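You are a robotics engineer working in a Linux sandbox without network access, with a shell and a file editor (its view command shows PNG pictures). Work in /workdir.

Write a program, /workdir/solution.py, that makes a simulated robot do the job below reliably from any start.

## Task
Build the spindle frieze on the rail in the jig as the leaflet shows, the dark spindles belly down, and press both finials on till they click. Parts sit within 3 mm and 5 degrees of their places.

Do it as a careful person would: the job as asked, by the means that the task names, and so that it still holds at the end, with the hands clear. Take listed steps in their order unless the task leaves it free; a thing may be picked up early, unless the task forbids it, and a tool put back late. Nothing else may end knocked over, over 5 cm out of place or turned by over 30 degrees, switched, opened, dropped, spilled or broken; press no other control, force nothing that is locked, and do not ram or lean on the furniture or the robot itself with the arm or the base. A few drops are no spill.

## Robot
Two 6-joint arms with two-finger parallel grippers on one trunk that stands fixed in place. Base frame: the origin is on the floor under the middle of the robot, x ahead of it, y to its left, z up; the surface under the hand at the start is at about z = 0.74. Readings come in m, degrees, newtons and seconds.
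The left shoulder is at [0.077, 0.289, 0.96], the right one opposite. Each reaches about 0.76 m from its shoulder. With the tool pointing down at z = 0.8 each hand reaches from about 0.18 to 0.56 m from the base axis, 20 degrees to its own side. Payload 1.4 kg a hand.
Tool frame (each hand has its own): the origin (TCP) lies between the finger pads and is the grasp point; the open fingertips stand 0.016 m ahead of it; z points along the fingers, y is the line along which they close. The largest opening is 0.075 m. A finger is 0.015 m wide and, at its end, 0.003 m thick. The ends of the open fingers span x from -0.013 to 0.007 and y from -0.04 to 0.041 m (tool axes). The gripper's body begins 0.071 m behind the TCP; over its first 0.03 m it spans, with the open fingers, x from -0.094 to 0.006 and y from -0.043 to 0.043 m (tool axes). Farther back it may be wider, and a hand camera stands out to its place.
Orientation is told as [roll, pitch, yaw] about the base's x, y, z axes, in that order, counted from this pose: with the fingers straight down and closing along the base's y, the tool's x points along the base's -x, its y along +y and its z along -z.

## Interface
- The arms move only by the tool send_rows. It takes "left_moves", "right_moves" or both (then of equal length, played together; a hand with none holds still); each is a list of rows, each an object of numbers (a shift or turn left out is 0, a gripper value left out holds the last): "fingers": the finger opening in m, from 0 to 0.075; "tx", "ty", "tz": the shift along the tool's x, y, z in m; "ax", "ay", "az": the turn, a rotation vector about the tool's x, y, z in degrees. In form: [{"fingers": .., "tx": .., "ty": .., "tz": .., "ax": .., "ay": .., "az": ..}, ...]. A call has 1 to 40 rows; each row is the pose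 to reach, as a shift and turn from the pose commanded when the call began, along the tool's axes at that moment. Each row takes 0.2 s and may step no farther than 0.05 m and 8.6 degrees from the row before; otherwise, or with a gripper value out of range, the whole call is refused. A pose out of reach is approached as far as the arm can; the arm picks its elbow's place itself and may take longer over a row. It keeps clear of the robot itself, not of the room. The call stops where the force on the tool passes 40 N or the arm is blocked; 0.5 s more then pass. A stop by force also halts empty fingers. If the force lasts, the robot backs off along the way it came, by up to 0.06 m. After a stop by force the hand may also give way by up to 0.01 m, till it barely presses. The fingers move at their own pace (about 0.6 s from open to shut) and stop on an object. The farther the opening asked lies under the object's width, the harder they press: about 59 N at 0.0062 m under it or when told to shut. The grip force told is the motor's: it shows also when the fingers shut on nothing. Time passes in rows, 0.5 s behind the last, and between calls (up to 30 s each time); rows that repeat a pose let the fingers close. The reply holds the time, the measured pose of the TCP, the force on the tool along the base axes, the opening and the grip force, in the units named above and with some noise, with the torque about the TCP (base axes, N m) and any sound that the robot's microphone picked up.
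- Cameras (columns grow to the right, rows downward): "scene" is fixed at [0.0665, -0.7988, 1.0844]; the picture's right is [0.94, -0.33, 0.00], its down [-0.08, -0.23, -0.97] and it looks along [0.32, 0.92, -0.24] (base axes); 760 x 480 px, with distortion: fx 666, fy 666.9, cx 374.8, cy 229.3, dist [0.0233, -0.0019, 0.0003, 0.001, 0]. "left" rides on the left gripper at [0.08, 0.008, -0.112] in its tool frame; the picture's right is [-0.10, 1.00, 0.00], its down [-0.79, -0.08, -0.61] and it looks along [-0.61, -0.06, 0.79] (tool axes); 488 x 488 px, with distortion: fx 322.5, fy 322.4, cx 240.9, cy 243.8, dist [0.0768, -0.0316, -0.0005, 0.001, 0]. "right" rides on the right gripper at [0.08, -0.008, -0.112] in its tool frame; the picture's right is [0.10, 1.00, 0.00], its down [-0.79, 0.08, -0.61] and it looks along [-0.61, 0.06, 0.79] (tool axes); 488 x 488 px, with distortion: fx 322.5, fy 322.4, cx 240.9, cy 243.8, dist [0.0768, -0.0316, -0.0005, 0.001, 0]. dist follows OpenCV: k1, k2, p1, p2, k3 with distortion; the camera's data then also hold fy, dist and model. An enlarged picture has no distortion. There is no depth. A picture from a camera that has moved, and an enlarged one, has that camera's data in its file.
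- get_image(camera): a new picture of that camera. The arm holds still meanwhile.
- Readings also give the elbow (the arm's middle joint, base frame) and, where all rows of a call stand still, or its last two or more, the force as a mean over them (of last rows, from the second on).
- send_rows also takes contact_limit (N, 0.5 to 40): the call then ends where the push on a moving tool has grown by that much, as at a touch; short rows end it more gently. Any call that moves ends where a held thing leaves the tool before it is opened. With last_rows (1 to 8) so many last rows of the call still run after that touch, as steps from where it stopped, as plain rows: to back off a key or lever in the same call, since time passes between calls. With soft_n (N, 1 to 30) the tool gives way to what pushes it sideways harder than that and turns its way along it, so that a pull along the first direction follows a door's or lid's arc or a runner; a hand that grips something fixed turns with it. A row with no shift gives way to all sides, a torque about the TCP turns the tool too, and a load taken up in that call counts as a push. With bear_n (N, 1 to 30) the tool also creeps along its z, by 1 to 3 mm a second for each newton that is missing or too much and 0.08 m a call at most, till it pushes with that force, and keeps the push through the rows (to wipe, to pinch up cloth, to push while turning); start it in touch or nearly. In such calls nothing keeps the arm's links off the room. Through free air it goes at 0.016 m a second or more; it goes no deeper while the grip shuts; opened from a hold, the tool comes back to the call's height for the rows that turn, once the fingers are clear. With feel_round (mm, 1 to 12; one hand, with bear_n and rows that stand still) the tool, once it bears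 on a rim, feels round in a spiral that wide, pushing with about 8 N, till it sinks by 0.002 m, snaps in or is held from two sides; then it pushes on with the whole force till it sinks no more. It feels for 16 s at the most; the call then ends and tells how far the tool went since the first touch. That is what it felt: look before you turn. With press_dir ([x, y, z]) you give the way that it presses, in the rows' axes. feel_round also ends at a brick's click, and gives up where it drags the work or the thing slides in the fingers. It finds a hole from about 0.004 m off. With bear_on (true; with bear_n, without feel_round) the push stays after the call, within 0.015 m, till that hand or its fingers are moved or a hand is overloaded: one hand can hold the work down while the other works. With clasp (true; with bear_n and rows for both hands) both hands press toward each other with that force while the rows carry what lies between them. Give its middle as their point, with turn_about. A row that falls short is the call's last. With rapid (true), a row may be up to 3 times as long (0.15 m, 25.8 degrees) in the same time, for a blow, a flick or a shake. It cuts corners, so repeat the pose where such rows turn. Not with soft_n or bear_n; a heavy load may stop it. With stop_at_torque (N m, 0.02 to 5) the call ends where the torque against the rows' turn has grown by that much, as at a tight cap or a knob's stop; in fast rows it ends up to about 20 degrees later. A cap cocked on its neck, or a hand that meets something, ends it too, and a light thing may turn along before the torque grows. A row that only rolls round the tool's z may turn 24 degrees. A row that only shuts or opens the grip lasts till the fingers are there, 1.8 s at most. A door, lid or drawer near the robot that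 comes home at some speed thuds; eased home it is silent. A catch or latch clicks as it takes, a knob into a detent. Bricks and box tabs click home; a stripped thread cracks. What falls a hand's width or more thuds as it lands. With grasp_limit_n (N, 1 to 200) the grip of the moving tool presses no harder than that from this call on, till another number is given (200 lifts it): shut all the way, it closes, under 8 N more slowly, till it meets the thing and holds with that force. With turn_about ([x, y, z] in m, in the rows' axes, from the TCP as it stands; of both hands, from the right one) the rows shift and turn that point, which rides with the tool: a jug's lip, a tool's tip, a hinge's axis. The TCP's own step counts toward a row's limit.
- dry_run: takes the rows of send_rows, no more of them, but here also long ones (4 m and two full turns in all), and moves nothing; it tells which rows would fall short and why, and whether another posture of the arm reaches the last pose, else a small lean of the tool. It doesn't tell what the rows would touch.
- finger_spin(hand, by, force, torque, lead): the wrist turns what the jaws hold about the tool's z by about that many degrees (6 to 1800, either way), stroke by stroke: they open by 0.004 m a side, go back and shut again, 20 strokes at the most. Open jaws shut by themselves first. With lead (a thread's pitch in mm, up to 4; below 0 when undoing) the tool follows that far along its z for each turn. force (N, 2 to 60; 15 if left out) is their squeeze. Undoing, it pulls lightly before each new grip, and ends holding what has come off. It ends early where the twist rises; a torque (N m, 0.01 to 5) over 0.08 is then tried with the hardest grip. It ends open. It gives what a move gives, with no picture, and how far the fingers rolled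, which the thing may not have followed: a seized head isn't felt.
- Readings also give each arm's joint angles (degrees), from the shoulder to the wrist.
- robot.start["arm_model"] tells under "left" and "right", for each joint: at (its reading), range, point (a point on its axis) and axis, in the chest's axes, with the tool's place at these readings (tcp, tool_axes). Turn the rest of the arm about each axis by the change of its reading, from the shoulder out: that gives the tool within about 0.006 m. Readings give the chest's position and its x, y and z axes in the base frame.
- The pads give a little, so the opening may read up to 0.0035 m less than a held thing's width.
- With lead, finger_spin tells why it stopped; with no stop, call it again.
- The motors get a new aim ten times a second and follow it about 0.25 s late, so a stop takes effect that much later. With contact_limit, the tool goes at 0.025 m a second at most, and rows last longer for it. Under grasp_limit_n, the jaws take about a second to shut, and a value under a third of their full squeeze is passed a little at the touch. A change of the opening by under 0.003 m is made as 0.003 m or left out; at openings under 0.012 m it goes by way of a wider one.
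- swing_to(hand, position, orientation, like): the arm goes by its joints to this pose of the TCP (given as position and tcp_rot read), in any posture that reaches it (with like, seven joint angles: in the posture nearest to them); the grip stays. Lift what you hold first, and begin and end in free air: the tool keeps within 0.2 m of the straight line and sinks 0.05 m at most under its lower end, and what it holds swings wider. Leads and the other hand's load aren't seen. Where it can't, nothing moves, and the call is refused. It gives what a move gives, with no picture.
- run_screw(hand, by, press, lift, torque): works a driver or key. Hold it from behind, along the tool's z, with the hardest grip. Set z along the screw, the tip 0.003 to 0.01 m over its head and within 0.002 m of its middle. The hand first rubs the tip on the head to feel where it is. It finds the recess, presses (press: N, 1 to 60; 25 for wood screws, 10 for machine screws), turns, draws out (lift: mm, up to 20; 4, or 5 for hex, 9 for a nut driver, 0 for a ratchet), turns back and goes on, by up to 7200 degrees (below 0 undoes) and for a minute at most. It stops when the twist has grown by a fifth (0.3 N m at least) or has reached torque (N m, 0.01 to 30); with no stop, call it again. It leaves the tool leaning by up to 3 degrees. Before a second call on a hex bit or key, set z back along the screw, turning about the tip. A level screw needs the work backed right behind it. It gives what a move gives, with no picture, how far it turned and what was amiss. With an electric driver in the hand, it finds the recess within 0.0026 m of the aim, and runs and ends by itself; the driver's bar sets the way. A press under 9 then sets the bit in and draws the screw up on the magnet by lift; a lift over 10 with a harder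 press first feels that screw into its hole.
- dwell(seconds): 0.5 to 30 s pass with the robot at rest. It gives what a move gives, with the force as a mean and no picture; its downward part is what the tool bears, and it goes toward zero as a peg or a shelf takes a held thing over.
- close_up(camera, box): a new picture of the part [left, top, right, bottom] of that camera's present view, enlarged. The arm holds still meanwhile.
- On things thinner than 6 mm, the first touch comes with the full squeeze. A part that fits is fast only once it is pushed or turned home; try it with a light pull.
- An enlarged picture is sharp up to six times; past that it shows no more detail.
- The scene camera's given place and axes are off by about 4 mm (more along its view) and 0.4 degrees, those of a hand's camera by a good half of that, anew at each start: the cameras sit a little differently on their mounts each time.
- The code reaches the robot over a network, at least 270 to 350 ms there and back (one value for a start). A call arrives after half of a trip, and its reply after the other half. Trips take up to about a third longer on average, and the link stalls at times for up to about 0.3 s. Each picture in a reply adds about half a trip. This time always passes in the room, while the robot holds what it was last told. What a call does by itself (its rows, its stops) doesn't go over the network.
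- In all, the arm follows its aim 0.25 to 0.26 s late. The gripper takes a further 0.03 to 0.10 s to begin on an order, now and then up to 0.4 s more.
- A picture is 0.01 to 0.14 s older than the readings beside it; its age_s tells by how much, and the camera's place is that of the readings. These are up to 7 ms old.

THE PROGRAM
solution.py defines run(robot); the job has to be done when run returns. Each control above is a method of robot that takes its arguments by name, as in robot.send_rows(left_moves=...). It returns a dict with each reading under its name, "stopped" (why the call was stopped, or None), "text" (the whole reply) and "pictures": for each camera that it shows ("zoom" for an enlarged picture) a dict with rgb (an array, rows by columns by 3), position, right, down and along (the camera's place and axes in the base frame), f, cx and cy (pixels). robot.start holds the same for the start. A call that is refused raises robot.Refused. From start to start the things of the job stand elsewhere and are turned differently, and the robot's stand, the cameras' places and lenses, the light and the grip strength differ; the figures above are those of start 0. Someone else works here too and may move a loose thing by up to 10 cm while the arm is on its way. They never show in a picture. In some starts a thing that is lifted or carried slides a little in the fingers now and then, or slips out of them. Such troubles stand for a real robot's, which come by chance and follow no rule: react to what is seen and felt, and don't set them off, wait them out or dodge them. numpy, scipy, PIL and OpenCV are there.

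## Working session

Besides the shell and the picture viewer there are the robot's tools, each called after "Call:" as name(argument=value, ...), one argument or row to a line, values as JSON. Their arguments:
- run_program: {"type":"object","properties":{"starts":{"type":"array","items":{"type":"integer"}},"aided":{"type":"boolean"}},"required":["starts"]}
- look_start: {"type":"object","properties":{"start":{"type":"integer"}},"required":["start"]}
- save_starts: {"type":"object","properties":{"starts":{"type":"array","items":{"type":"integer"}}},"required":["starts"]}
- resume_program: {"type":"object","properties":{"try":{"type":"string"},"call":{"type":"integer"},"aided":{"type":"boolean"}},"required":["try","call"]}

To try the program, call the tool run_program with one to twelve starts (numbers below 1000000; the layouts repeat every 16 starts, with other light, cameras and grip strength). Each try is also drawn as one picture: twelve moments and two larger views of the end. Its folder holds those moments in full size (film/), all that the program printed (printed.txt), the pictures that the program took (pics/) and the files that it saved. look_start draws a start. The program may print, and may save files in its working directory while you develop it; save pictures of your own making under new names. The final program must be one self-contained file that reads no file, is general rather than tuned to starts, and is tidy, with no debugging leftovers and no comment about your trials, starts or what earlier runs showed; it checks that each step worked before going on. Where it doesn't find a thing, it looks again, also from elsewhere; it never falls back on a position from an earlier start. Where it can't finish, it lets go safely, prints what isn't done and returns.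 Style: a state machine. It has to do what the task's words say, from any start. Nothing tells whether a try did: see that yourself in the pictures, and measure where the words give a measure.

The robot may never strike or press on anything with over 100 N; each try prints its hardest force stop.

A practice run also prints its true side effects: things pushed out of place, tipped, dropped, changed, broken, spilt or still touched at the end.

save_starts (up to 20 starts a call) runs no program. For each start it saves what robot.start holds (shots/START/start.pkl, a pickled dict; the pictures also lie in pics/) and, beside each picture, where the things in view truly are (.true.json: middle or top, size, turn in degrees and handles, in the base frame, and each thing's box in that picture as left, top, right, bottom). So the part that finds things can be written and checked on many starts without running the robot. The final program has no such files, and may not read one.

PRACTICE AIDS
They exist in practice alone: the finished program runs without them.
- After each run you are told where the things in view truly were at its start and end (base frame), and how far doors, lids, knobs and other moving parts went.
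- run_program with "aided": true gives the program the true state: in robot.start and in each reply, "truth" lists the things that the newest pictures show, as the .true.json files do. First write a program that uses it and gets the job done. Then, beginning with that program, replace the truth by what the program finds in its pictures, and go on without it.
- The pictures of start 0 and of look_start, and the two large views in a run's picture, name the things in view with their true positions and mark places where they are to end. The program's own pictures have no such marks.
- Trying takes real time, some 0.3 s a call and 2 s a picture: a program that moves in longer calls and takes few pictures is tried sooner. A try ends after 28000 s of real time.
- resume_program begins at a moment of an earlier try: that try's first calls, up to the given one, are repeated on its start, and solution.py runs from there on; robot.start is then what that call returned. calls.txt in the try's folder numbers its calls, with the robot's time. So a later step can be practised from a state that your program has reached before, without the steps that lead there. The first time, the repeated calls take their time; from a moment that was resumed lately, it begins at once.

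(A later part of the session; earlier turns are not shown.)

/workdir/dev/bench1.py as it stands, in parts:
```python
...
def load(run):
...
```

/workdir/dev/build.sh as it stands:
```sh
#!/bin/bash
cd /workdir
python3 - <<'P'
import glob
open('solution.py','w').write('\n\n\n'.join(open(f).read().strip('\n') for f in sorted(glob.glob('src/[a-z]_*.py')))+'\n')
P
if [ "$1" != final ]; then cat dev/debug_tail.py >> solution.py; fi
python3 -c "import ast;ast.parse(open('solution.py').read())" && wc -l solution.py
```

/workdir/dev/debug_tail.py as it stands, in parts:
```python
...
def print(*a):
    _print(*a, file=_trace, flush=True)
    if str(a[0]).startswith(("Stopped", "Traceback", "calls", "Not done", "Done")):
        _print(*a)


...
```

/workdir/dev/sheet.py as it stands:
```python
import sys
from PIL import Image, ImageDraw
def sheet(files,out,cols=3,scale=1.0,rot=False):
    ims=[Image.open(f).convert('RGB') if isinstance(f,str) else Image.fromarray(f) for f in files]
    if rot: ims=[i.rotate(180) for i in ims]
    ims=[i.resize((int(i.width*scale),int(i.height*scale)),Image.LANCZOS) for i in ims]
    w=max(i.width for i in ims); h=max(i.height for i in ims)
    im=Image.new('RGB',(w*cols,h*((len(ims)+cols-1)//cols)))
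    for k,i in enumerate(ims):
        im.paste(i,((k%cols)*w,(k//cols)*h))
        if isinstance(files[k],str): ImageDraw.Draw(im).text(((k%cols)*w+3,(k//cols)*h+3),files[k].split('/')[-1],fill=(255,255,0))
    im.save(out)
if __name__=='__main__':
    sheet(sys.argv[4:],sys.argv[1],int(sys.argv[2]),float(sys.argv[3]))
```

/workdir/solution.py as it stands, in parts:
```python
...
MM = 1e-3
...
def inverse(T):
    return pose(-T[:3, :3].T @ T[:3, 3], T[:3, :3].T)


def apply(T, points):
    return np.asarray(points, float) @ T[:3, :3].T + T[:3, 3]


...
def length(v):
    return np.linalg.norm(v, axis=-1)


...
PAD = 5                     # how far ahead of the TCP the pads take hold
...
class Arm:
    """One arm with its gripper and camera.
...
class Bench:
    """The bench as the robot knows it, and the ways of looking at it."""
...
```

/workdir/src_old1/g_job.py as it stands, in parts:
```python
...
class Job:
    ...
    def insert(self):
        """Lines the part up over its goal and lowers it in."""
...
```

```bash
cd /workdir; dev/build.sh final; cat >> solution.py <<'P'


# ================= practice-only light trace
_T = open("trace.txt", "w")
_follow, _note = Bench.follow_load, Arm.note


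def _wrap(name):
    inner = getattr(Job, name)

    def state(self):
        extra = str(self.seat) if name == "approach" else ""
        if name == "lift":
            self.arm.first_hold = self.arm.hold
        if name == "release" and self.arm.load is not None:
            a = self.arm
            pad = np.array([0, 0, PAD * MM])
            extra = "slid %.1f swung %.1f" % (length(apply(inverse(a.hold), pad) - apply(inverse(a.first_hold), pad)) / MM,
                                              np.degrees(np.arccos(min(1, a.hold[:3, 2] @ a.first_hold[:3, 2]))))
        print(name.upper(), extra, file=_T, flush=True)
        return inner(self)
    setattr(Job, name, state)


def note(self, reply):
    _note(self, reply)
    if reply.get("stopped") or reply.get("heard"):
        print("  [", reply.get("stopped"), "|", reply.get("heard"), "]", file=_T, flush=True)


Arm.note = note
for _name in "hunt missing approach close lift align lower release dropped take_back meet hand_over rake press inspect give_up finish".split():
    _wrap(_name)
P
python3 -c "import ast;ast.parse(open('/workdir/solution.py').read())"
```

```text
1804 solution.py
```

Call:
run_program(
  starts=[4200,4201,4202,4203,4204,4205,4206,4207,4208,4209,4210,4211],
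  aided=true,
)

```text
start 4200: the program ran to its end; ended at 610 s after 340 calls; force stops 0; side effects: none; picture: runs/043_start4200/film.png
truly, at the start (base frame, m): top rail middle [0.317, 0.104, 0.751], turned -85.0 degrees; ball spindle middle [0.395, 0.365, 0.81], turned -90.0 degrees; vase spindle middle [0.34, 0.365, 0.81], turned -90.0 degrees; ball spindle middle [0.45, 0.365, 0.81], turned -90.0 degrees; vase spindle middle [0.505, 0.365, 0.81], turned -90.0 degrees; ball spindle middle [0.56, 0.365, 0.81], turned -90.0 degrees; end post middle [0.485, -0.175, 0.82], turned -90.0 degrees; end post middle [0.55, -0.175, 0.82], turned -90.0 degrees; acorn finial middle [0.366, -0.179, 0.778], turned -100.0 degrees; acorn finial middle [0.44, -0.172, 0.778], turned -96.0 degrees; bottom rail middle [0.46, 0.095, 0.763], turned -90.0 degrees; lift crank wheel middle [0.33, 0.81, 1.017], turned to -0.0 degrees (shut 0.0, open 2880.0); leaflet middle [0.653, 0.102, 0.873], turned -94.0 degrees
truly, at the end (base frame, m): top rail middle [0.46, 0.095, 0.885], turned -90.0 degrees; ball spindle middle [0.46, -0.009, 0.824], turned -150.0 degrees; vase spindle middle [0.461, 0.043, 0.824], turned -150.0 degrees; ball spindle middle [0.46, 0.094, 0.824], turned -135.0 degrees; vase spindle middle [0.46, 0.147, 0.824], turned -120.0 degrees; ball spindle middle [0.461, 0.198, 0.824], turned -106.0 degrees; end post middle [0.461, 0.251, 0.834], turned 90.0 degrees; end post middle [0.46, -0.061, 0.834], turned 0.0 degrees; acorn finial middle [0.461, 0.251, 0.915], turned -38.0 degrees; acorn finial middle [0.46, -0.061, 0.915], turned -80.0 degrees; brass lever middle [0.338, -0.415, 0.755], turned -90.0 degrees; steel lever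 middle [0.395, -0.415, 0.755], turned -90.0 degrees; copper lever middle [0.451, -0.415, 0.755], turned -90.0 degrees; dead bolt middle [0.525, -0.394, 0.748], turned -90.0 degrees; cross screwdriver middle [0.33, -0.635, 0.755], turned 90.0 degrees; latch bolt middle [0.585, -0.4, 0.747], turned -90.0 degrees
truly, parts that move: lift crank wheel turns from 0 (shut) to 2880 (open) degrees: -0 at the start, -0 to -0 on the way, -0 at the end
Done: the frieze is built.

start 4201: the program ran to its end; ended at 542 s after 314 calls; force stops 0; side effects: none; picture: runs/043_start4201/film.png
truly, at the start (base frame, m): top rail middle [0.236, -0.009, 0.751], turned -88.0 degrees; ball spindle middle [0.295, 0.215, 0.81], turned -90.0 degrees; vase spindle middle [0.24, 0.215, 0.81], turned -90.0 degrees; ball spindle middle [0.35, 0.215, 0.81], turned -90.0 degrees; vase spindle middle [0.405, 0.215, 0.81], turned -90.0 degrees; ball spindle middle [0.46, 0.215, 0.81], turned -90.0 degrees; end post middle [0.385, -0.325, 0.82], turned -90.0 degrees; end post middle [0.45, -0.325, 0.82], turned -90.0 degrees; acorn finial middle [0.244, -0.315, 0.778], turned -89.0 degrees; acorn finial middle [0.343, -0.337, 0.778], turned -90.0 degrees; bottom rail middle [0.36, -0.055, 0.763], turned -90.0 degrees; dead bolt middle [0.425, -0.544, 0.748], turned -90.0 degrees; leaflet middle [0.686, -0.161, 0.873], turned -85.0 degrees; latch bolt middle [0.485, -0.55, 0.747], turned -90.0 degrees
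truly, at the end (base frame, m): top rail middle [0.36, -0.055, 0.885], turned -90.0 degrees; ball spindle middle [0.36, -0.159, 0.824], turned -120.0 degrees; vase spindle middle [0.359, -0.107, 0.824], turned -90.0 degrees; ball spindle middle [0.36, -0.055, 0.824], turned -120.0 degrees; vase spindle middle [0.36, -0.003, 0.824], turned -120.0 degrees; ball spindle middle [0.36, 0.048, 0.824], turned -135.0 degrees; end post middle [0.36, 0.101, 0.834], turned 0.0 degrees; end post middle [0.359, -0.211, 0.834], turned 0.0 degrees; acorn finial middle [0.36, 0.101, 0.915], turned 45.0 degrees; acorn finial middle [0.359, -0.211, 0.915], turned -59.0 degrees; lift crank wheel middle [0.23, 0.66, 1.017], turned to -0.0 degrees (shut 0.0, open 2880.0); steel lever middle [0.295, -0.565, 0.755], turned -90.0 degrees; copper lever middle [0.351, -0.565, 0.755], turned -90.0 degrees; dead bolt middle [0.425, -0.544, 0.748], turned -90.0 degrees; latch bolt middle [0.485, -0.55, 0.747], turned -90.0 degrees; bottom rail middle [0.36, -0.055, 0.763], turned -90.0 degrees
truly, parts that move: lift crank wheel turns from 0 (shut) to 2880 (open) degrees: -0 at the start, -0 to -0 on the way, -0 at the end; lift brake lever turns from 0 (shut) to 25 (open) degrees: -0 at the start, -0 to -0 on the way, -0 at the end
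Done: the frieze is built.

start 4202: the program ran to its end; ended at 544 s after 296 calls; force stops 0; side effects: none; picture: runs/043_start4202/film.png
truly, at the start (base frame, m): top rail middle [0.259, 0.0, 0.751], turned 99.0 degrees; ball spindle middle [0.295, 0.265, 0.81], turned -90.0 degrees; vase spindle middle [0.24, 0.265, 0.81], turned -90.0 degrees; ball spindle middle [0.35, 0.265, 0.81], turned -90.0 degrees; vase spindle middle [0.405, 0.265, 0.81], turned -90.0 degrees; ball spindle middle [0.46, 0.265, 0.81], turned -90.0 degrees; end post middle [0.385, -0.275, 0.82], turned -90.0 degrees; end post middle [0.45, -0.275, 0.82], turned -90.0 degrees; acorn finial middle [0.259, -0.275, 0.778], turned -89.0 degrees; acorn finial middle [0.336, -0.266, 0.778], turned -83.0 degrees; lift crank wheel middle [0.23, 0.71, 1.017], turned to -0.0 degrees (shut 0.0, open 2880.0); dead bolt middle [0.425, -0.494, 0.748], turned -90.0 degrees; steel lever middle [0.295, -0.515, 0.755], turned -90.0 degrees; copper lever middle [0.351, -0.515, 0.755], turned -90.0 degrees; brass lever middle [0.238, -0.515, 0.755], turned -90.0 degrees; latch bolt middle [0.485, -0.5, 0.747], turned -90.0 degrees
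truly, at the end (base frame, m): top rail middle [0.36, -0.005, 0.885], turned 90.0 degrees; ball spindle middle [0.359, -0.109, 0.824], turned -135.0 degrees; vase spindle middle [0.359, -0.057, 0.824], turned -165.0 degrees; ball spindle middle [0.359, -0.005, 0.824], turned -135.0 degrees; vase spindle middle [0.36, 0.046, 0.824], turned -135.0 degrees; ball spindle middle [0.36, 0.099, 0.824], turned -120.0 degrees; end post middle [0.36, 0.151, 0.834], turned 0.0 degrees; end post middle [0.359, -0.161, 0.834], turned 0.0 degrees; acorn finial middle [0.36, 0.151, 0.915], turned -50.0 degrees; acorn finial middle [0.359, -0.161, 0.915], turned -55.0 degrees; steel lever middle [0.295, -0.515, 0.755], turned -90.0 degrees; brass lever middle [0.238, -0.515, 0.755], turned -90.0 degrees; copper lever middle [0.351, -0.515, 0.755], turned -90.0 degrees; dead bolt middle [0.425, -0.494, 0.748], turned -90.0 degrees; lift crank wheel middle [0.23, 0.71, 1.017], turned to -0.0 degrees (shut 0.0, open 2880.0); latch bolt middle [0.485, -0.5, 0.747], turned -90.0 degrees
truly, parts that move: lift crank wheel turns from 0 (shut) to 2880 (open) degrees: -0 at the start, -0 to -0 on the way, -0 at the end
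Done: the frieze is built.

start 4203: the program ran to its end; ended at 621 s after 326 calls; force stops 0; side effects: none; picture: runs/043_start4203/film.png
truly, at the start (base frame, m): top rail middle [0.232, 0.073, 0.751], turned -79.0 degrees; ball spindle middle [0.295, 0.365, 0.81], turned -90.0 degrees; vase spindle middle [0.24, 0.365, 0.81], turned -90.0 degrees; ball spindle middle [0.35, 0.365, 0.81], turned -90.0 degrees; vase spindle middle [0.405, 0.365, 0.81], turned -90.0 degrees; ball spindle middle [0.46, 0.365, 0.81], turned -90.0 degrees; end post middle [0.385, -0.175, 0.82], turned -90.0 degrees; end post middle [0.45, -0.175, 0.82], turned -90.0 degrees; acorn finial middle [0.255, -0.171, 0.778], turned -98.0 degrees; acorn finial middle [0.33, -0.183, 0.778], turned -85.0 degrees; bottom rail middle [0.36, 0.095, 0.763], turned -90.0 degrees; leaflet middle [0.696, 0.051, 0.873], turned -84.0 degrees
truly, at the end (base frame, m): top rail middle [0.36, 0.095, 0.885], turned -90.0 degrees; ball spindle middle [0.36, -0.009, 0.824], turned -150.0 degrees; vase spindle middle [0.36, 0.043, 0.824], turned -120.0 degrees; ball spindle middle [0.36, 0.095, 0.824], turned -135.0 degrees; vase spindle middle [0.36, 0.147, 0.824], turned -120.0 degrees; ball spindle middle [0.359, 0.199, 0.824], turned -105.0 degrees; end post middle [0.36, 0.251, 0.834], turned 0.0 degrees; end post middle [0.36, -0.061, 0.834], turned 0.0 degrees; acorn finial middle [0.36, -0.061, 0.915], turned -66.0 degrees; acorn finial middle [0.36, 0.251, 0.915], turned -38.0 degrees; steel lever middle [0.295, -0.415, 0.755], turned -90.0 degrees; brass lever middle [0.238, -0.415, 0.755], turned -90.0 degrees; copper lever middle [0.351, -0.415, 0.755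], turned -90.0 degrees; dead bolt middle [0.425, -0.394, 0.748], turned -90.0 degrees; latch bolt middle [0.485, -0.4, 0.747], turned -90.0 degrees; bottom rail middle [0.36, 0.095, 0.763], turned -90.0 degrees
Done: the frieze is built.

start 4204: the program ran to its end; ended at 660 s after 369 calls; force stops 0; side effects: none; picture: runs/043_start4204/film.png
truly, at the start (base frame, m): top rail middle [0.277, 0.127, 0.751], turned -85.0 degrees; ball spindle middle [0.345, 0.365, 0.81], turned -90.0 degrees; vase spindle middle [0.29, 0.365, 0.81], turned -90.0 degrees; ball spindle middle [0.4, 0.365, 0.81], turned -90.0 degrees; vase spindle middle [0.455, 0.365, 0.81], turned -90.0 degrees; ball spindle middle [0.51, 0.365, 0.81], turned -90.0 degrees; end post middle [0.435, -0.175, 0.82], turned -90.0 degrees; end post middle [0.5, -0.175, 0.82], turned -90.0 degrees; acorn finial middle [0.321, -0.168, 0.778], turned -102.0 degrees; acorn finial middle [0.37, -0.17, 0.778], turned -81.0 degrees; bottom rail middle [0.41, 0.095, 0.763], turned -90.0 degrees; lift crank wheel middle [0.28, 0.81, 1.017], turned to -0.0 degrees (shut 0.0, open 2880.0); brass lever middle [0.288, -0.415, 0.755], turned -90.0 degrees; steel lever middle [0.345, -0.415, 0.755], turned -90.0 degrees; dead bolt middle [0.475, -0.394, 0.748], turned -90.0 degrees; copper lever middle [0.401, -0.415, 0.755], turned -90.0 degrees
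truly, at the end (base frame, m): top rail middle [0.41, 0.095, 0.885], turned -90.0 degrees; ball spindle middle [0.41, -0.009, 0.824], turned -150.0 degrees; vase spindle middle [0.41, 0.043, 0.824], turned -150.0 degrees; ball spindle middle [0.41, 0.095, 0.824], turned -135.0 degrees; vase spindle middle [0.41, 0.147, 0.824], turned -120.0 degrees; ball spindle middle [0.41, 0.199, 0.824], turned -105.0 degrees; end post middle [0.41, 0.251, 0.834], turned 0.0 degrees; end post middle [0.41, -0.061, 0.834], turned 0.0 degrees; acorn finial middle [0.41, 0.251, 0.915], turned -42.0 degrees; acorn finial middle [0.41, -0.061, 0.915], turned -68.0 degrees; brass lever middle [0.288, -0.415, 0.755], turned -90.0 degrees; steel lever middle [0.345, -0.415, 0.755], turned -90.0 degrees; copper lever middle [0.401, -0.415, 0.755], turned -90.0 degrees; dead bolt middle [0.475, -0.394, 0.748], turned -90.0 degrees; latch bolt middle [0.535, -0.4, 0.747], turned -90.0 degrees; bottom rail middle [0.41, 0.095, 0.763], turned -90.0 degrees
truly, parts that move: lift crank wheel turns from 0 (shut) to 2880 (open) degrees: -0 at the start, -0 to -0 on the way, -0 at the end
Done: the frieze is built.

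start 4205: the program ran to its end; ended at 549 s after 314 calls; force stops 0; side effects: none; picture: runs/043_start4205/film.png
truly, at the start (base frame, m): top rail middle [0.333, -0.147, 0.751], turned -104.0 degrees; ball spindle middle [0.395, 0.165, 0.81], turned -90.0 degrees; vase spindle middle [0.34, 0.165, 0.81], turned -90.0 degrees; ball spindle middle [0.45, 0.165, 0.81], turned -90.0 degrees; vase spindle middle [0.505, 0.165, 0.81], turned -90.0 degrees; ball spindle middle [0.56, 0.165, 0.81], turned -90.0 degrees; end post middle [0.485, -0.375, 0.82], turned -90.0 degrees; end post middle [0.55, -0.375, 0.82], turned -90.0 degrees; acorn finial middle [0.341, -0.386, 0.778], turned -88.0 degrees; acorn finial middle [0.394, -0.374, 0.778], turned -84.0 degrees; lift crank wheel middle [0.33, 0.61, 1.017], turned to -0.0 degrees (shut 0.0, open 2880.0); bottom rail middle [0.46, -0.105, 0.763], turned -90.0 degrees; lift brake lever middle [0.509, 0.665, 0.805], turned to -0.0 degrees (shut 0.0, open 25.0)
truly, at the end (base frame, m): top rail middle [0.46, -0.105, 0.885], turned -90.0 degrees; ball spindle middle [0.46, -0.209, 0.824], turned -150.0 degrees; vase spindle middle [0.46, -0.157, 0.824], turned -135.0 degrees; ball spindle middle [0.46, -0.105, 0.824], turned -120.0 degrees; vase spindle middle [0.46, -0.053, 0.824], turned -120.0 degrees; ball spindle middle [0.46, -0.001, 0.824], turned -120.0 degrees; end post middle [0.461, 0.051, 0.834], turned 0.0 degrees; end post middle [0.46, -0.261, 0.834], turned 0.0 degrees; acorn finial middle [0.461, 0.051, 0.915], turned -29.0 degrees; acorn finial middle [0.46, -0.261, 0.915], turned -69.0 degrees; lift crank wheel middle [0.33, 0.61, 1.017], turned to -0.0 degrees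 (shut 0.0, open 2880.0); brass lever middle [0.338, -0.615, 0.755], turned -90.0 degrees; steel lever middle [0.395, -0.615, 0.755], turned -90.0 degrees; copper lever middle [0.451, -0.615, 0.755], turned -90.0 degrees; bottom rail middle [0.46, -0.105, 0.763], turned -90.0 degrees; dead bolt middle [0.525, -0.594, 0.748], turned -90.0 degrees
truly, parts that move: lift crank wheel turns from 0 (shut) to 2880 (open) degrees: -0 at the start, -0 to -0 on the way, -0 at the end; lift brake lever turns from 0 (shut) to 25 (open) degrees: -0 at the start, -0 to -0 on the way, -0 at the end
Done: the frieze is built.

start 4206: the program ran to its end; ended at 635 s after 373 calls; force stops 0; side effects: none; picture: runs/043_start4206/film.png
truly, at the start (base frame, m): top rail middle [0.372, 0.031, 0.751], turned -92.0 degrees; ball spindle middle [0.445, 0.315, 0.81], turned -90.0 degrees; vase spindle middle [0.39, 0.315, 0.81], turned -90.0 degrees; ball spindle middle [0.5, 0.315, 0.81], turned -90.0 degrees; vase spindle middle [0.555, 0.315, 0.81], turned -90.0 degrees; ball spindle middle [0.61, 0.315, 0.81], turned -90.0 degrees; end post middle [0.535, -0.225, 0.82], turned -90.0 degrees; end post middle [0.6, -0.225, 0.82], turned -90.0 degrees; acorn finial middle [0.42, -0.217, 0.778], turned -93.0 degrees; acorn finial middle [0.479, -0.228, 0.778], turned -87.0 degrees; brass lever middle [0.388, -0.465, 0.755], turned -90.0 degrees; steel lever middle [0.445, -0.465, 0.755], turned -90.0 degrees; copper lever middle [0.501, -0.465, 0.755], turned -90.0 degrees; lift crank wheel middle [0.38, 0.76, 1.017], turned to -0.0 degrees (shut 0.0, open 2880.0); cross screwdriver middle [0.38, -0.685, 0.755], turned 90.0 degrees; dead bolt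 middle [0.575, -0.444, 0.748], turned -90.0 degrees
truly, at the end (base frame, m): top rail middle [0.51, 0.045, 0.885], turned -90.0 degrees; ball spindle middle [0.51, -0.059, 0.824], turned -135.0 degrees; vase spindle middle [0.511, -0.007, 0.824], turned -135.0 degrees; ball spindle middle [0.51, 0.045, 0.824], turned -120.0 degrees; vase spindle middle [0.51, 0.097, 0.824], turned -105.0 degrees; ball spindle middle [0.51, 0.148, 0.824], turned -105.0 degrees; end post middle [0.51, 0.201, 0.834], turned 0.0 degrees; end post middle [0.51, -0.111, 0.834], turned 1.0 degrees; acorn finial middle [0.51, 0.201, 0.915], turned -40.0 degrees; acorn finial middle [0.51, -0.111, 0.915], turned -92.0 degrees; brass lever middle [0.388, -0.465, 0.755], turned -90.0 degrees; steel lever middle [0.445, -0.465, 0.755], turned -90.0 degrees; copper lever middle [0.501, -0.465, 0.755], turned -90.0 degrees; dead bolt middle [0.575, -0.444, 0.748], turned -90.0 degrees; lift crank wheel middle [0.38, 0.76, 1.017], turned to -0.0 degrees (shut 0.0, open 2880.0); cross screwdriver middle [0.38, -0.685, 0.755], turned 90.0 degrees
truly, parts that move: lift crank wheel turns from 0 (shut) to 2880 (open) degrees: -0 at the start, -0 to -0 on the way, -0 at the end
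Done: the frieze is built.

start 4207: the program ran to its end; ended at 576 s after 326 calls; force stops 0; side effects: none; picture: runs/043_start4207/film.png
truly, at the start (base frame, m): top rail middle [0.379, -0.025, 0.751], turned -98.0 degrees; ball spindle middle [0.445, 0.265, 0.81], turned -90.0 degrees; vase spindle middle [0.39, 0.265, 0.81], turned -90.0 degrees; ball spindle middle [0.5, 0.265, 0.81], turned -90.0 degrees; vase spindle middle [0.555, 0.265, 0.81], turned -90.0 degrees; ball spindle middle [0.61, 0.265, 0.81], turned -90.0 degrees; end post middle [0.535, -0.275, 0.82], turned -90.0 degrees; end post middle [0.6, -0.275, 0.82], turned -90.0 degrees; acorn finial middle [0.401, -0.27, 0.778], turned -85.0 degrees; acorn finial middle [0.489, -0.267, 0.778], turned -90.0 degrees; brass lever middle [0.388, -0.515, 0.755], turned -90.0 degrees; steel lever middle [0.445, -0.515, 0.755], turned -90.0 degrees; copper lever middle [0.501, -0.515, 0.755], turned -90.0 degrees; cross screwdriver middle [0.38, -0.735, 0.755], turned 90.0 degrees; dead bolt middle [0.575, -0.494, 0.748], turned -90.0 degrees; latch bolt middle [0.635, -0.5, 0.747], turned -90.0 degrees
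truly, at the end (base frame, m): top rail middle [0.51, -0.005, 0.885], turned -90.0 degrees; ball spindle middle [0.51, -0.109, 0.824], turned -135.0 degrees; vase spindle middle [0.51, -0.057, 0.824], turned -150.0 degrees; ball spindle middle [0.51, -0.005, 0.824], turned -120.0 degrees; vase spindle middle [0.51, 0.047, 0.824], turned -135.0 degrees; ball spindle middle [0.51, 0.099, 0.824], turned -120.0 degrees; end post middle [0.51, 0.151, 0.834], turned -90.0 degrees; end post middle [0.51, -0.161, 0.834], turned 0.0 degrees; acorn finial middle [0.51, 0.151, 0.915], turned -38.0 degrees; acorn finial middle [0.51, -0.161, 0.915], turned -75.0 degrees; brass lever middle [0.388, -0.515, 0.755], turned -90.0 degrees; steel lever middle [0.445, -0.515, 0.755], turned -90.0 degrees; copper lever middle [0.501, -0.515, 0.755], turned -90.0 degrees; dead bolt middle [0.575, -0.494, 0.748], turned -90.0 degrees
truly, parts that move: lift crank wheel turns from 0 (shut) to 2880 (open) degrees: -0 at the start, -0 to -0 on the way, -0 at the end
Done: the frieze is built.

start 4208: the program ran to its end; ended at 525 s after 299 calls; force stops 0; side effects: none; picture: runs/043_start4208/film.png
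truly, at the start (base frame, m): top rail middle [0.291, 0.031, 0.751], turned 96.0 degrees; ball spindle middle [0.345, 0.265, 0.81], turned -90.0 degrees; vase spindle middle [0.29, 0.265, 0.81], turned -90.0 degrees; ball spindle middle [0.4, 0.265, 0.81], turned -90.0 degrees; vase spindle middle [0.455, 0.265, 0.81], turned -90.0 degrees; ball spindle middle [0.51, 0.265, 0.81], turned -90.0 degrees; end post middle [0.435, -0.275, 0.82], turned -90.0 degrees; end post middle [0.5, -0.275, 0.82], turned -90.0 degrees; acorn finial middle [0.309, -0.281, 0.778], turned -87.0 degrees; acorn finial middle [0.38, -0.269, 0.778], turned -103.0 degrees; bottom rail middle [0.41, -0.005, 0.763], turned -90.0 degrees; leaflet middle [0.666, -0.064, 0.873], turned -88.0 degrees; dead bolt middle [0.475, -0.494, 0.748], turned -90.0 degrees
truly, at the end (base frame, m): top rail middle [0.41, -0.005, 0.885], turned 90.0 degrees; ball spindle middle [0.41, -0.109, 0.824], turned -120.0 degrees; vase spindle middle [0.41, -0.057, 0.824], turned -120.0 degrees; ball spindle middle [0.41, -0.005, 0.824], turned -135.0 degrees; vase spindle middle [0.41, 0.047, 0.824], turned -135.0 degrees; ball spindle middle [0.41, 0.099, 0.824], turned -120.0 degrees; end post middle [0.41, 0.151, 0.834], turned 0.0 degrees; end post middle [0.41, -0.161, 0.834], turned 0.0 degrees; acorn finial middle [0.41, 0.151, 0.915], turned -54.0 degrees; acorn finial middle [0.41, -0.161, 0.915], turned -91.0 degrees; brass lever middle [0.288, -0.515, 0.755], turned -90.0 degrees; steel lever middle [0.345, -0.515, 0.755], turned -90.0 degrees; copper lever middle [0.401, -0.515, 0.755], turned -90.0 degrees; lift crank wheel middle [0.28, 0.71, 1.017], turned to -0.0 degrees (shut 0.0, open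 2880.0); dead bolt middle [0.475, -0.494, 0.748], turned -90.0 degrees; latch bolt middle [0.535, -0.5, 0.747], turned -90.0 degrees
truly, parts that move: lift crank wheel turns from 0 (shut) to 2880 (open) degrees: -0 at the start, -0 to -0 on the way, -0 at the end
Done: the frieze is built.

start 4209: the program ran to its end; ended at 606 s after 358 calls; force stops 0; side effects: none; picture: runs/043_start4209/film.png
truly, at the start (base frame, m): top rail middle [0.357, -0.05, 0.751], turned 89.0 degrees; ball spindle middle [0.395, 0.265, 0.81], turned -90.0 degrees; vase spindle middle [0.34, 0.265, 0.81], turned -90.0 degrees; ball spindle middle [0.45, 0.265, 0.81], turned -90.0 degrees; vase spindle middle [0.505, 0.265, 0.81], turned -90.0 degrees; ball spindle middle [0.56, 0.265, 0.81], turned -90.0 degrees; end post middle [0.485, -0.275, 0.82], turned -90.0 degrees; end post middle [0.55, -0.275, 0.82], turned -90.0 degrees; acorn finial middle [0.347, -0.28, 0.778], turned -102.0 degrees; acorn finial middle [0.414, -0.281, 0.778], turned -87.0 degrees; bottom rail middle [0.46, -0.005, 0.763], turned -90.0 degrees; brass lever middle [0.338, -0.515, 0.755], turned -90.0 degrees; steel lever middle [0.395, -0.515, 0.755], turned -90.0 degrees
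truly, at the end (base frame, m): top rail middle [0.46, -0.006, 0.885], turned 90.0 degrees; ball spindle middle [0.46, -0.11, 0.824], turned -135.0 degrees; vase spindle middle [0.46, -0.057, 0.824], turned -135.0 degrees; ball spindle middle [0.46, -0.005, 0.824], turned -120.0 degrees; vase spindle middle [0.46, 0.046, 0.824], turned -120.0 degrees; ball spindle middle [0.46, 0.099, 0.824], turned -120.0 degrees; end post middle [0.46, 0.15, 0.834], turned -90.0 degrees; end post middle [0.46, -0.161, 0.834], turned 0.0 degrees; acorn finial middle [0.46, 0.15, 0.915], turned -102.0 degrees; acorn finial middle [0.46, -0.161, 0.915], turned -89.0 degrees; brass lever middle [0.338, -0.515, 0.755], turned -90.0 degrees; steel lever middle [0.395, -0.515, 0.755], turned -90.0 degrees; copper lever middle [0.451, -0.515, 0.755], turned -90.0 degrees; dead bolt middle [0.525, -0.494, 0.748], turned -90.0 degrees; latch bolt middle [0.585, -0.5, 0.747], turned -90.0 degrees
truly, parts that move: lift crank wheel turns from 0 (shut) to 2880 (open) degrees: -0 at the start, -0 to -0 on the way, -0 at the end
Done: the frieze is built.

start 4210: the program ran to its end; ended at 660 s after 370 calls; force stops 0; side effects: none; picture: runs/043_start4210/film.png
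truly, at the start (base frame, m): top rail middle [0.394, -0.03, 0.751], turned -100.0 degrees; ball spindle middle [0.445, 0.215, 0.81], turned -90.0 degrees; vase spindle middle [0.39, 0.215, 0.81], turned -90.0 degrees; ball spindle middle [0.5, 0.215, 0.81], turned -90.0 degrees; vase spindle middle [0.555, 0.215, 0.81], turned -90.0 degrees; ball spindle middle [0.61, 0.215, 0.81], turned -90.0 degrees; end post middle [0.535, -0.325, 0.82], turned -90.0 degrees; end post middle [0.6, -0.325, 0.82], turned -90.0 degrees; acorn finial middle [0.409, -0.324, 0.778], turned -113.0 degrees; acorn finial middle [0.488, -0.333, 0.778], turned -84.0 degrees; lift crank wheel middle [0.38, 0.66, 1.017], turned to -0.0 degrees (shut 0.0, open 2880.0); brass lever middle [0.388, -0.565, 0.755], turned -90.0 degrees; steel lever middle [0.445, -0.565, 0.755], turned -90.0 degrees; copper lever middle [0.501, -0.565, 0.755], turned -90.0 degrees; cross screwdriver middle [0.38, -0.785, 0.755], turned 90.0 degrees; dead bolt middle [0.575, -0.544, 0.748], turned -90.0 degrees
truly, at the end (base frame, m): top rail middle [0.51, -0.055, 0.885], turned -90.0 degrees; ball spindle middle [0.511, -0.159, 0.824], turned -121.0 degrees; vase spindle middle [0.51, -0.107, 0.824], turned -135.0 degrees; ball spindle middle [0.511, -0.056, 0.824], turned -105.0 degrees; vase spindle middle [0.511, -0.003, 0.824], turned -90.0 degrees; ball spindle middle [0.51, 0.048, 0.824], turned -106.0 degrees; end post middle [0.51, 0.101, 0.834], turned -90.0 degrees; end post middle [0.51, -0.211, 0.834], turned -90.0 degrees; acorn finial middle [0.51, 0.101, 0.915], turned -67.0 degrees; acorn finial middle [0.51, -0.211, 0.915], turned -69.0 degrees; lift crank wheel middle [0.38, 0.66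, 1.017], turned to -0.0 degrees (shut 0.0, open 2880.0); brass lever middle [0.388, -0.565, 0.755], turned -90.0 degrees; steel lever middle [0.445, -0.565, 0.755], turned -90.0 degrees; copper lever middle [0.501, -0.565, 0.755], turned -90.0 degrees; dead bolt middle [0.575, -0.544, 0.748], turned -90.0 degrees
truly, parts that move: lift crank wheel turns from 0 (shut) to 2880 (open) degrees: -0 at the start, -0 to -0 on the way, -0 at the end; lift brake lever turns from 0 (shut) to 25 (open) degrees: -0 at the start, -0 to -0 on the way, -0 at the end
Done: the frieze is built.

start 4211: the program ran to its end; ended at 630 s after 377 calls; force stops 0; side effects: none; picture: runs/043_start4211/film.png
truly, at the start (base frame, m): top rail middle [0.425, -0.03, 0.751], turned 82.0 degrees; ball spindle middle [0.445, 0.215, 0.81], turned -90.0 degrees; vase spindle middle [0.39, 0.215, 0.81], turned -90.0 degrees; ball spindle middle [0.5, 0.215, 0.81], turned -90.0 degrees; vase spindle middle [0.555, 0.215, 0.81], turned -90.0 degrees; ball spindle middle [0.61, 0.215, 0.81], turned -90.0 degrees; end post middle [0.535, -0.325, 0.82], turned -90.0 degrees; end post middle [0.6, -0.325, 0.82], turned -90.0 degrees; acorn finial middle [0.422, -0.333, 0.778], turned -87.0 degrees; acorn finial middle [0.491, -0.329, 0.778], turned -84.0 degrees; lift crank wheel middle [0.38, 0.66, 1.017], turned to -0.0 degrees (shut 0.0, open 2880.0); bottom rail middle [0.51, -0.055, 0.763], turned -90.0 degrees; lift brake lever middle [0.559, 0.715, 0.805], turned to -0.0 degrees (shut 0.0, open 25.0)
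truly, at the end (base frame, m): top rail middle [0.51, -0.055, 0.885], turned 90.0 degrees; ball spindle middle [0.51, -0.159, 0.824], turned -120.0 degrees; vase spindle middle [0.51, -0.106, 0.824], turned -135.0 degrees; ball spindle middle [0.51, -0.055, 0.824], turned -105.0 degrees; vase spindle middle [0.51, -0.003, 0.824], turned -90.0 degrees; ball spindle middle [0.51, 0.049, 0.824], turned -105.0 degrees; end post middle [0.51, 0.101, 0.834], turned -91.0 degrees; end post middle [0.51, -0.211, 0.834], turned -90.0 degrees; acorn finial middle [0.51, 0.101, 0.915], turned -44.0 degrees; acorn finial middle [0.51, -0.211, 0.915], turned -68.0 degrees; lift crank wheel middle [0.38, 0.66, 1.017], turned to -0.0 degrees (shut 0.0, open 2880.0); brass lever middle [0.388, -0.565, 0.755], turned -90.0 degrees; steel lever middle [0.445, -0.565, 0.755], turned -90.0 degrees; copper lever middle [0.501, -0.565, 0.755], turned -90.0 degrees; dead bolt middle [0.575, -0.544, 0.748], turned -90.0 degrees
truly, parts that move: lift crank wheel turns from 0 (shut) to 2880 (open) degrees: -0 at the start, -0 to -0 on the way, -0 at the end; lift brake lever turns from 0 (shut) to 25 (open) degrees: -0 at the start, -0 to -0 on the way, -0 at the end
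Done: the frieze is built.
```

```bash
cd /workdir; dev/build.sh final; md5sum solution.py runs/042_start4200/solution.py; python3 - <<'P'
import glob,re,collections
for d in sorted(glob.glob('runs/043_*')):
    L=open(d+'/trace.txt').read().splitlines()
    c=collections.Counter(l.split()[0] for l in L if l[:1].isupper())
    seat=None; sl=[]; ev=collections.Counter(); odd=[]
    for l in L:
        if l.startswith('APPROACH'): seat=l[9:].replace(' mm along the rail','')
        m=re.match(r'RELEASE slid ([\d.]+) swung ([\d.]+)',l)
        if m and (float(m[1])>3 or float(m[2])>3): sl.append((seat,m[1],m[2]))
        if l.startswith('  ['): ev[re.sub(r'[\d.]+','#',l.strip())[:70]]+=1
        if l.split()[0] in('HUNT','MISSING','DROPPED','TAKE_BACK','MEET','RAKE','GIVE_UP'): odd.append((l.split()[0],seat))
    print(d[-4:],'lift',c['LIFT'],'lower',c['LOWER'],'press',c['PRESS'],odd,sl,dict(ev))
P
```

```text
1804 solution.py
f14c66fef3e4b7b8300422e993fe9283  solution.py
f14c66fef3e4b7b8300422e993fe9283  runs/042_start4200/solution.py
4200 lift 11 lower 11 press 2 [] [] {'[ None | snap ]': 2}
4201 lift 10 lower 11 press 2 [] [] {'[ None | snap ]': 2}
4202 lift 10 lower 10 press 2 [] [] {'[ None | snap ]': 2}
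4203 lift 11 lower 11 press 2 [('HUNT', 'post at -156'), ('HUNT', 'finial at +156')] [] {'[ None | snap ]': 2}
4204 lift 11 lower 11 press 2 [('HUNT', 'post at -156')] [('vase spindle at +52', '3.1', '1.0')] {'[ None | snap ]': 2}
4205 lift 10 lower 10 press 2 [] [('top rail at +0', '3.2', '0.1')] {'[ None | snap ]': 2}
4206 lift 11 lower 16 press 2 [] [('post at +156', '3.2', '9.3')] {'[ None | snap ]': 2}
4207 lift 10 lower 10 press 2 [] [] {'[ None | snap ]': 2}
4208 lift 10 lower 10 press 2 [] [('ball spindle at +0', '1.3', '3.8')] {'[ None | snap ]': 2}
4209 lift 10 lower 11 press 2 [('MISSING', 'finial at -156'), ('HUNT', 'finial at -156')] [] {'[ None | snap ]': 2}
4210 lift 11 lower 11 press 2 [] [] {'[ None | snap ]': 2}
4211 lift 11 lower 12 press 2 [] [('top rail at +0', '1.8', '3.4')] {'[ None | snap ]': 2}
```

```bash
cd /workdir; cat > dev/visits.py <<'P'
import glob,json,sys,numpy as np
J={4200:(.46,.095),4201:(.36,-.055),4202:(.36,-.005),4203:(.36,.095),4204:(.41,.095),4205:(.46,-.105),4206:(.51,.045),4207:(.51,-.005),4208:(.41,-.005),4209:(.46,-.005),4210:(.51,-.055),4211:(.51,-.055)}
for d in sorted(glob.glob('runs/%s_*'%sys.argv[1])):
    jx,jy=J[int(d[-4:])]; seq=[]
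    for f in sorted(glob.glob(d+'/pics/*.json')):
        if 'scene' in f or 'true' in f: continue
        c=json.load(open(f)); s=1 if 'left' in f else -1
        M=np.array([[-.1*s,1,0],[-.79,-.08*s,-.61],[-.61,-.06*s,.79]]).T
        R=np.array([c['right'],c['down'],c['along']]).T@np.linalg.inv(M)
        p=np.array(c['position'])-R@np.array([.08,.008*s,-.112])
        x,y,z=(p-[jx,jy,.74])*1e3
        k=None
        if y>240 and z<125: k='S'
        elif y<-240 and x>5 and z<118 and z>60: k='P'
        elif y<-200 and z<55: k='F'
        elif abs(y)<200 and z<40: k='R'
        elif abs(x)<22 and abs(y)<175 and z<190: k='-'
        if k and (not seq or seq[-1]!=k): seq.append(k)
    print(d[-4:],''.join(seq))
P
python3 dev/visits.py 042; echo; python3 dev/visits.py 043
```

```text
4200 S-S-S-S-S-P-P-RF-F-
4201 S-S-S-S-S-P-P-RF-F-
4202 S-S-S-S-S-P-P-RF-F-
4203 S-S-S-S-S-P-P-RF-F-
4204 S-S-S-S-S-P-P-RF-F-
4205 S-S-S-S-S-P-P-RF-F-
4206 S-S-S-S-S-P-P-R-F-
4207 S-S-S-S-S-P-P-RF-F-
4208 S-S-S-S-S-P-P-R-F-
4209 S-S-S-S-S-P-P-RF-F-
4210 S-S-S-S-S-P-P-RF-F-
4211 S-S-S-S-S-P-P-RF-F-

4200 S-S-S-S-S-P-P-RF-F-
4201 S-S-S-S-S-P-P-RF-F-
4202 S-S-S-S-S-P-P-RF-F-
4203 S-S-S-S-S-P-P-RF-F-
4204 S-S-S-S-S-P-P-RF-F-
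4205 S-S-S-S-S-P-P-RF-F-
4206 S-S-S-S-S-P-P-R-F-
4207 S-S-S-S-S-P-P-RF-F-
4208 S-S-S-S-S-P-P-R-F-
4209 S-S-S-S-S-P-P-RF-F-
4210 S-S-S-S-S-P-P-RF-F-
4211 S-S-S-S-S-P-P-RF-F-
```

```bash
cd /workdir; sed -i "s/        elif abs(x)<22 and abs(y)<175 and z<190: k='-'/        else: k='.'/; s/y<-200 and z<55/y<-200 and z<62 and x<10/; s/abs(y)<200 and z<40/abs(y)<200 and z<45/" dev/visits.py; python3 dev/visits.py 042; echo; python3 dev/visits.py 043; echo; sed -i "s/^for d in sorted/J.update({72:J[4200],73:J[4201],74:J[4202],75:J[4203]})\nfor d in sorted/; s/int(d\[-4:\])/int(d.split('start')[1])/" dev/visits.py; python3 dev/visits.py 041 2>/dev/null | head -4
```

```text
4200 .S.S.S.S.S.P.P.R.F.F.
4201 .S.S.S.S.S.P.P.R.R.F.F.
4202 .S.S.S.S.S.P.P.R.F.F.
4203 .S.S.S.S.S.P.P.R.F.F.
4204 .S.S.S.S.S.P.P.R.F.F.
4205 .S.S.S.S.S.P.P.R.F.F.
4206 .S.S.S.S.S.P.P.R.F.F.
4207 .S.S.S.S.S.P.P.R.F.F.
4208 .S.S.S.S.S.P.P.R.F.F.
4209 .S.S.S.S.S.P.P.R.F.F.
4210 .S.S.S.S.S.P.P.R.F.F.
4211 .S.S.S.S.S.P.P.R.F.F.

4200 .S.S.S.S.S.P.P.R.F.F.
4201 .S.S.S.S.S.P.P.R.F.F.
4202 .S.S.S.S.S.P.P.R.F.F.
4203 .S.S.S.S.S.P.P.R.F.F.
4204 .S.S.S.S.S.P.P.R.F.F.
4205 .S.S.S.S.S.P.P.R.F.F.
4206 .S.S.S.S.S.P.P.R.F.F.
4207 .S.S.S.S.S.P.P.R.F.F.
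4208 .S.S.S.S.S.P.P.R.F.F.
4209 .S.S.S.S.S.P.P.R.F.F.
4210 .S.S.S.S.S.P.P.R.F.F.
4211 .S.S.S.S.S.P.P.R.F.F.

rt72 .S.S.S.S.S.P.P.R.R.F.F.
rt73 .S.S.S.S.S.P.P.R.R.F.F.
rt74 .S.S.S.S.S.P.P.P.R.R.F.F.
rt75 .S.S.S.S.S.P.P.R.R.F.F.
```

```bash
cd /workdir; python3 - <<'P'
import glob,json,numpy as np,sys
sys.path.insert(0,'dev')
from sheet import sheet
d='runs/042_start4201'; jx,jy=.36,-.055
rows=[]
for f in sorted(glob.glob(d+'/pics/*.json')):
    if 'scene' in f: continue
    c=json.load(open(f)); s=1 if 'left' in f else -1
    M=np.array([[-.1*s,1,0],[-.79,-.08*s,-.61],[-.61,-.06*s,.79]]).T
    R=np.array([c['right'],c['down'],c['along']]).T@np.linalg.inv(M)
    p=(np.array(c['position'])-R@np.array([.08,.008*s,-.112])-[jx,jy,.74])*1e3
    rows.append((f,p))
i=[k for k,(f,p) in enumerate(rows) if abs(p[1])<200 and p[2]<45]
sel=rows[i[0]-1:i[-1]+3]
for f,p in sel: print(f.split('/')[-1],p.round())
sheet([f[:-5]+'.png' for f,p in sel][:16],'pics/a.png',4,0.72,True)
P
```

```text
213_left.json [-129.   54.   67.]
215_left.json [-129.   40.   22.]
217_left.json [-129.   39.   22.]
219_left.json [-130.   38.   22.]
221_left.json [-130.   38.   22.]
224_left.json [-130.   38.   22.]
229_left.json [-129.   51.   65.]
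231_left.json [-130.   42.   22.]
234_left.json [-131.   44.   67.]
239_right.json [ -61. -164.  261.]
```

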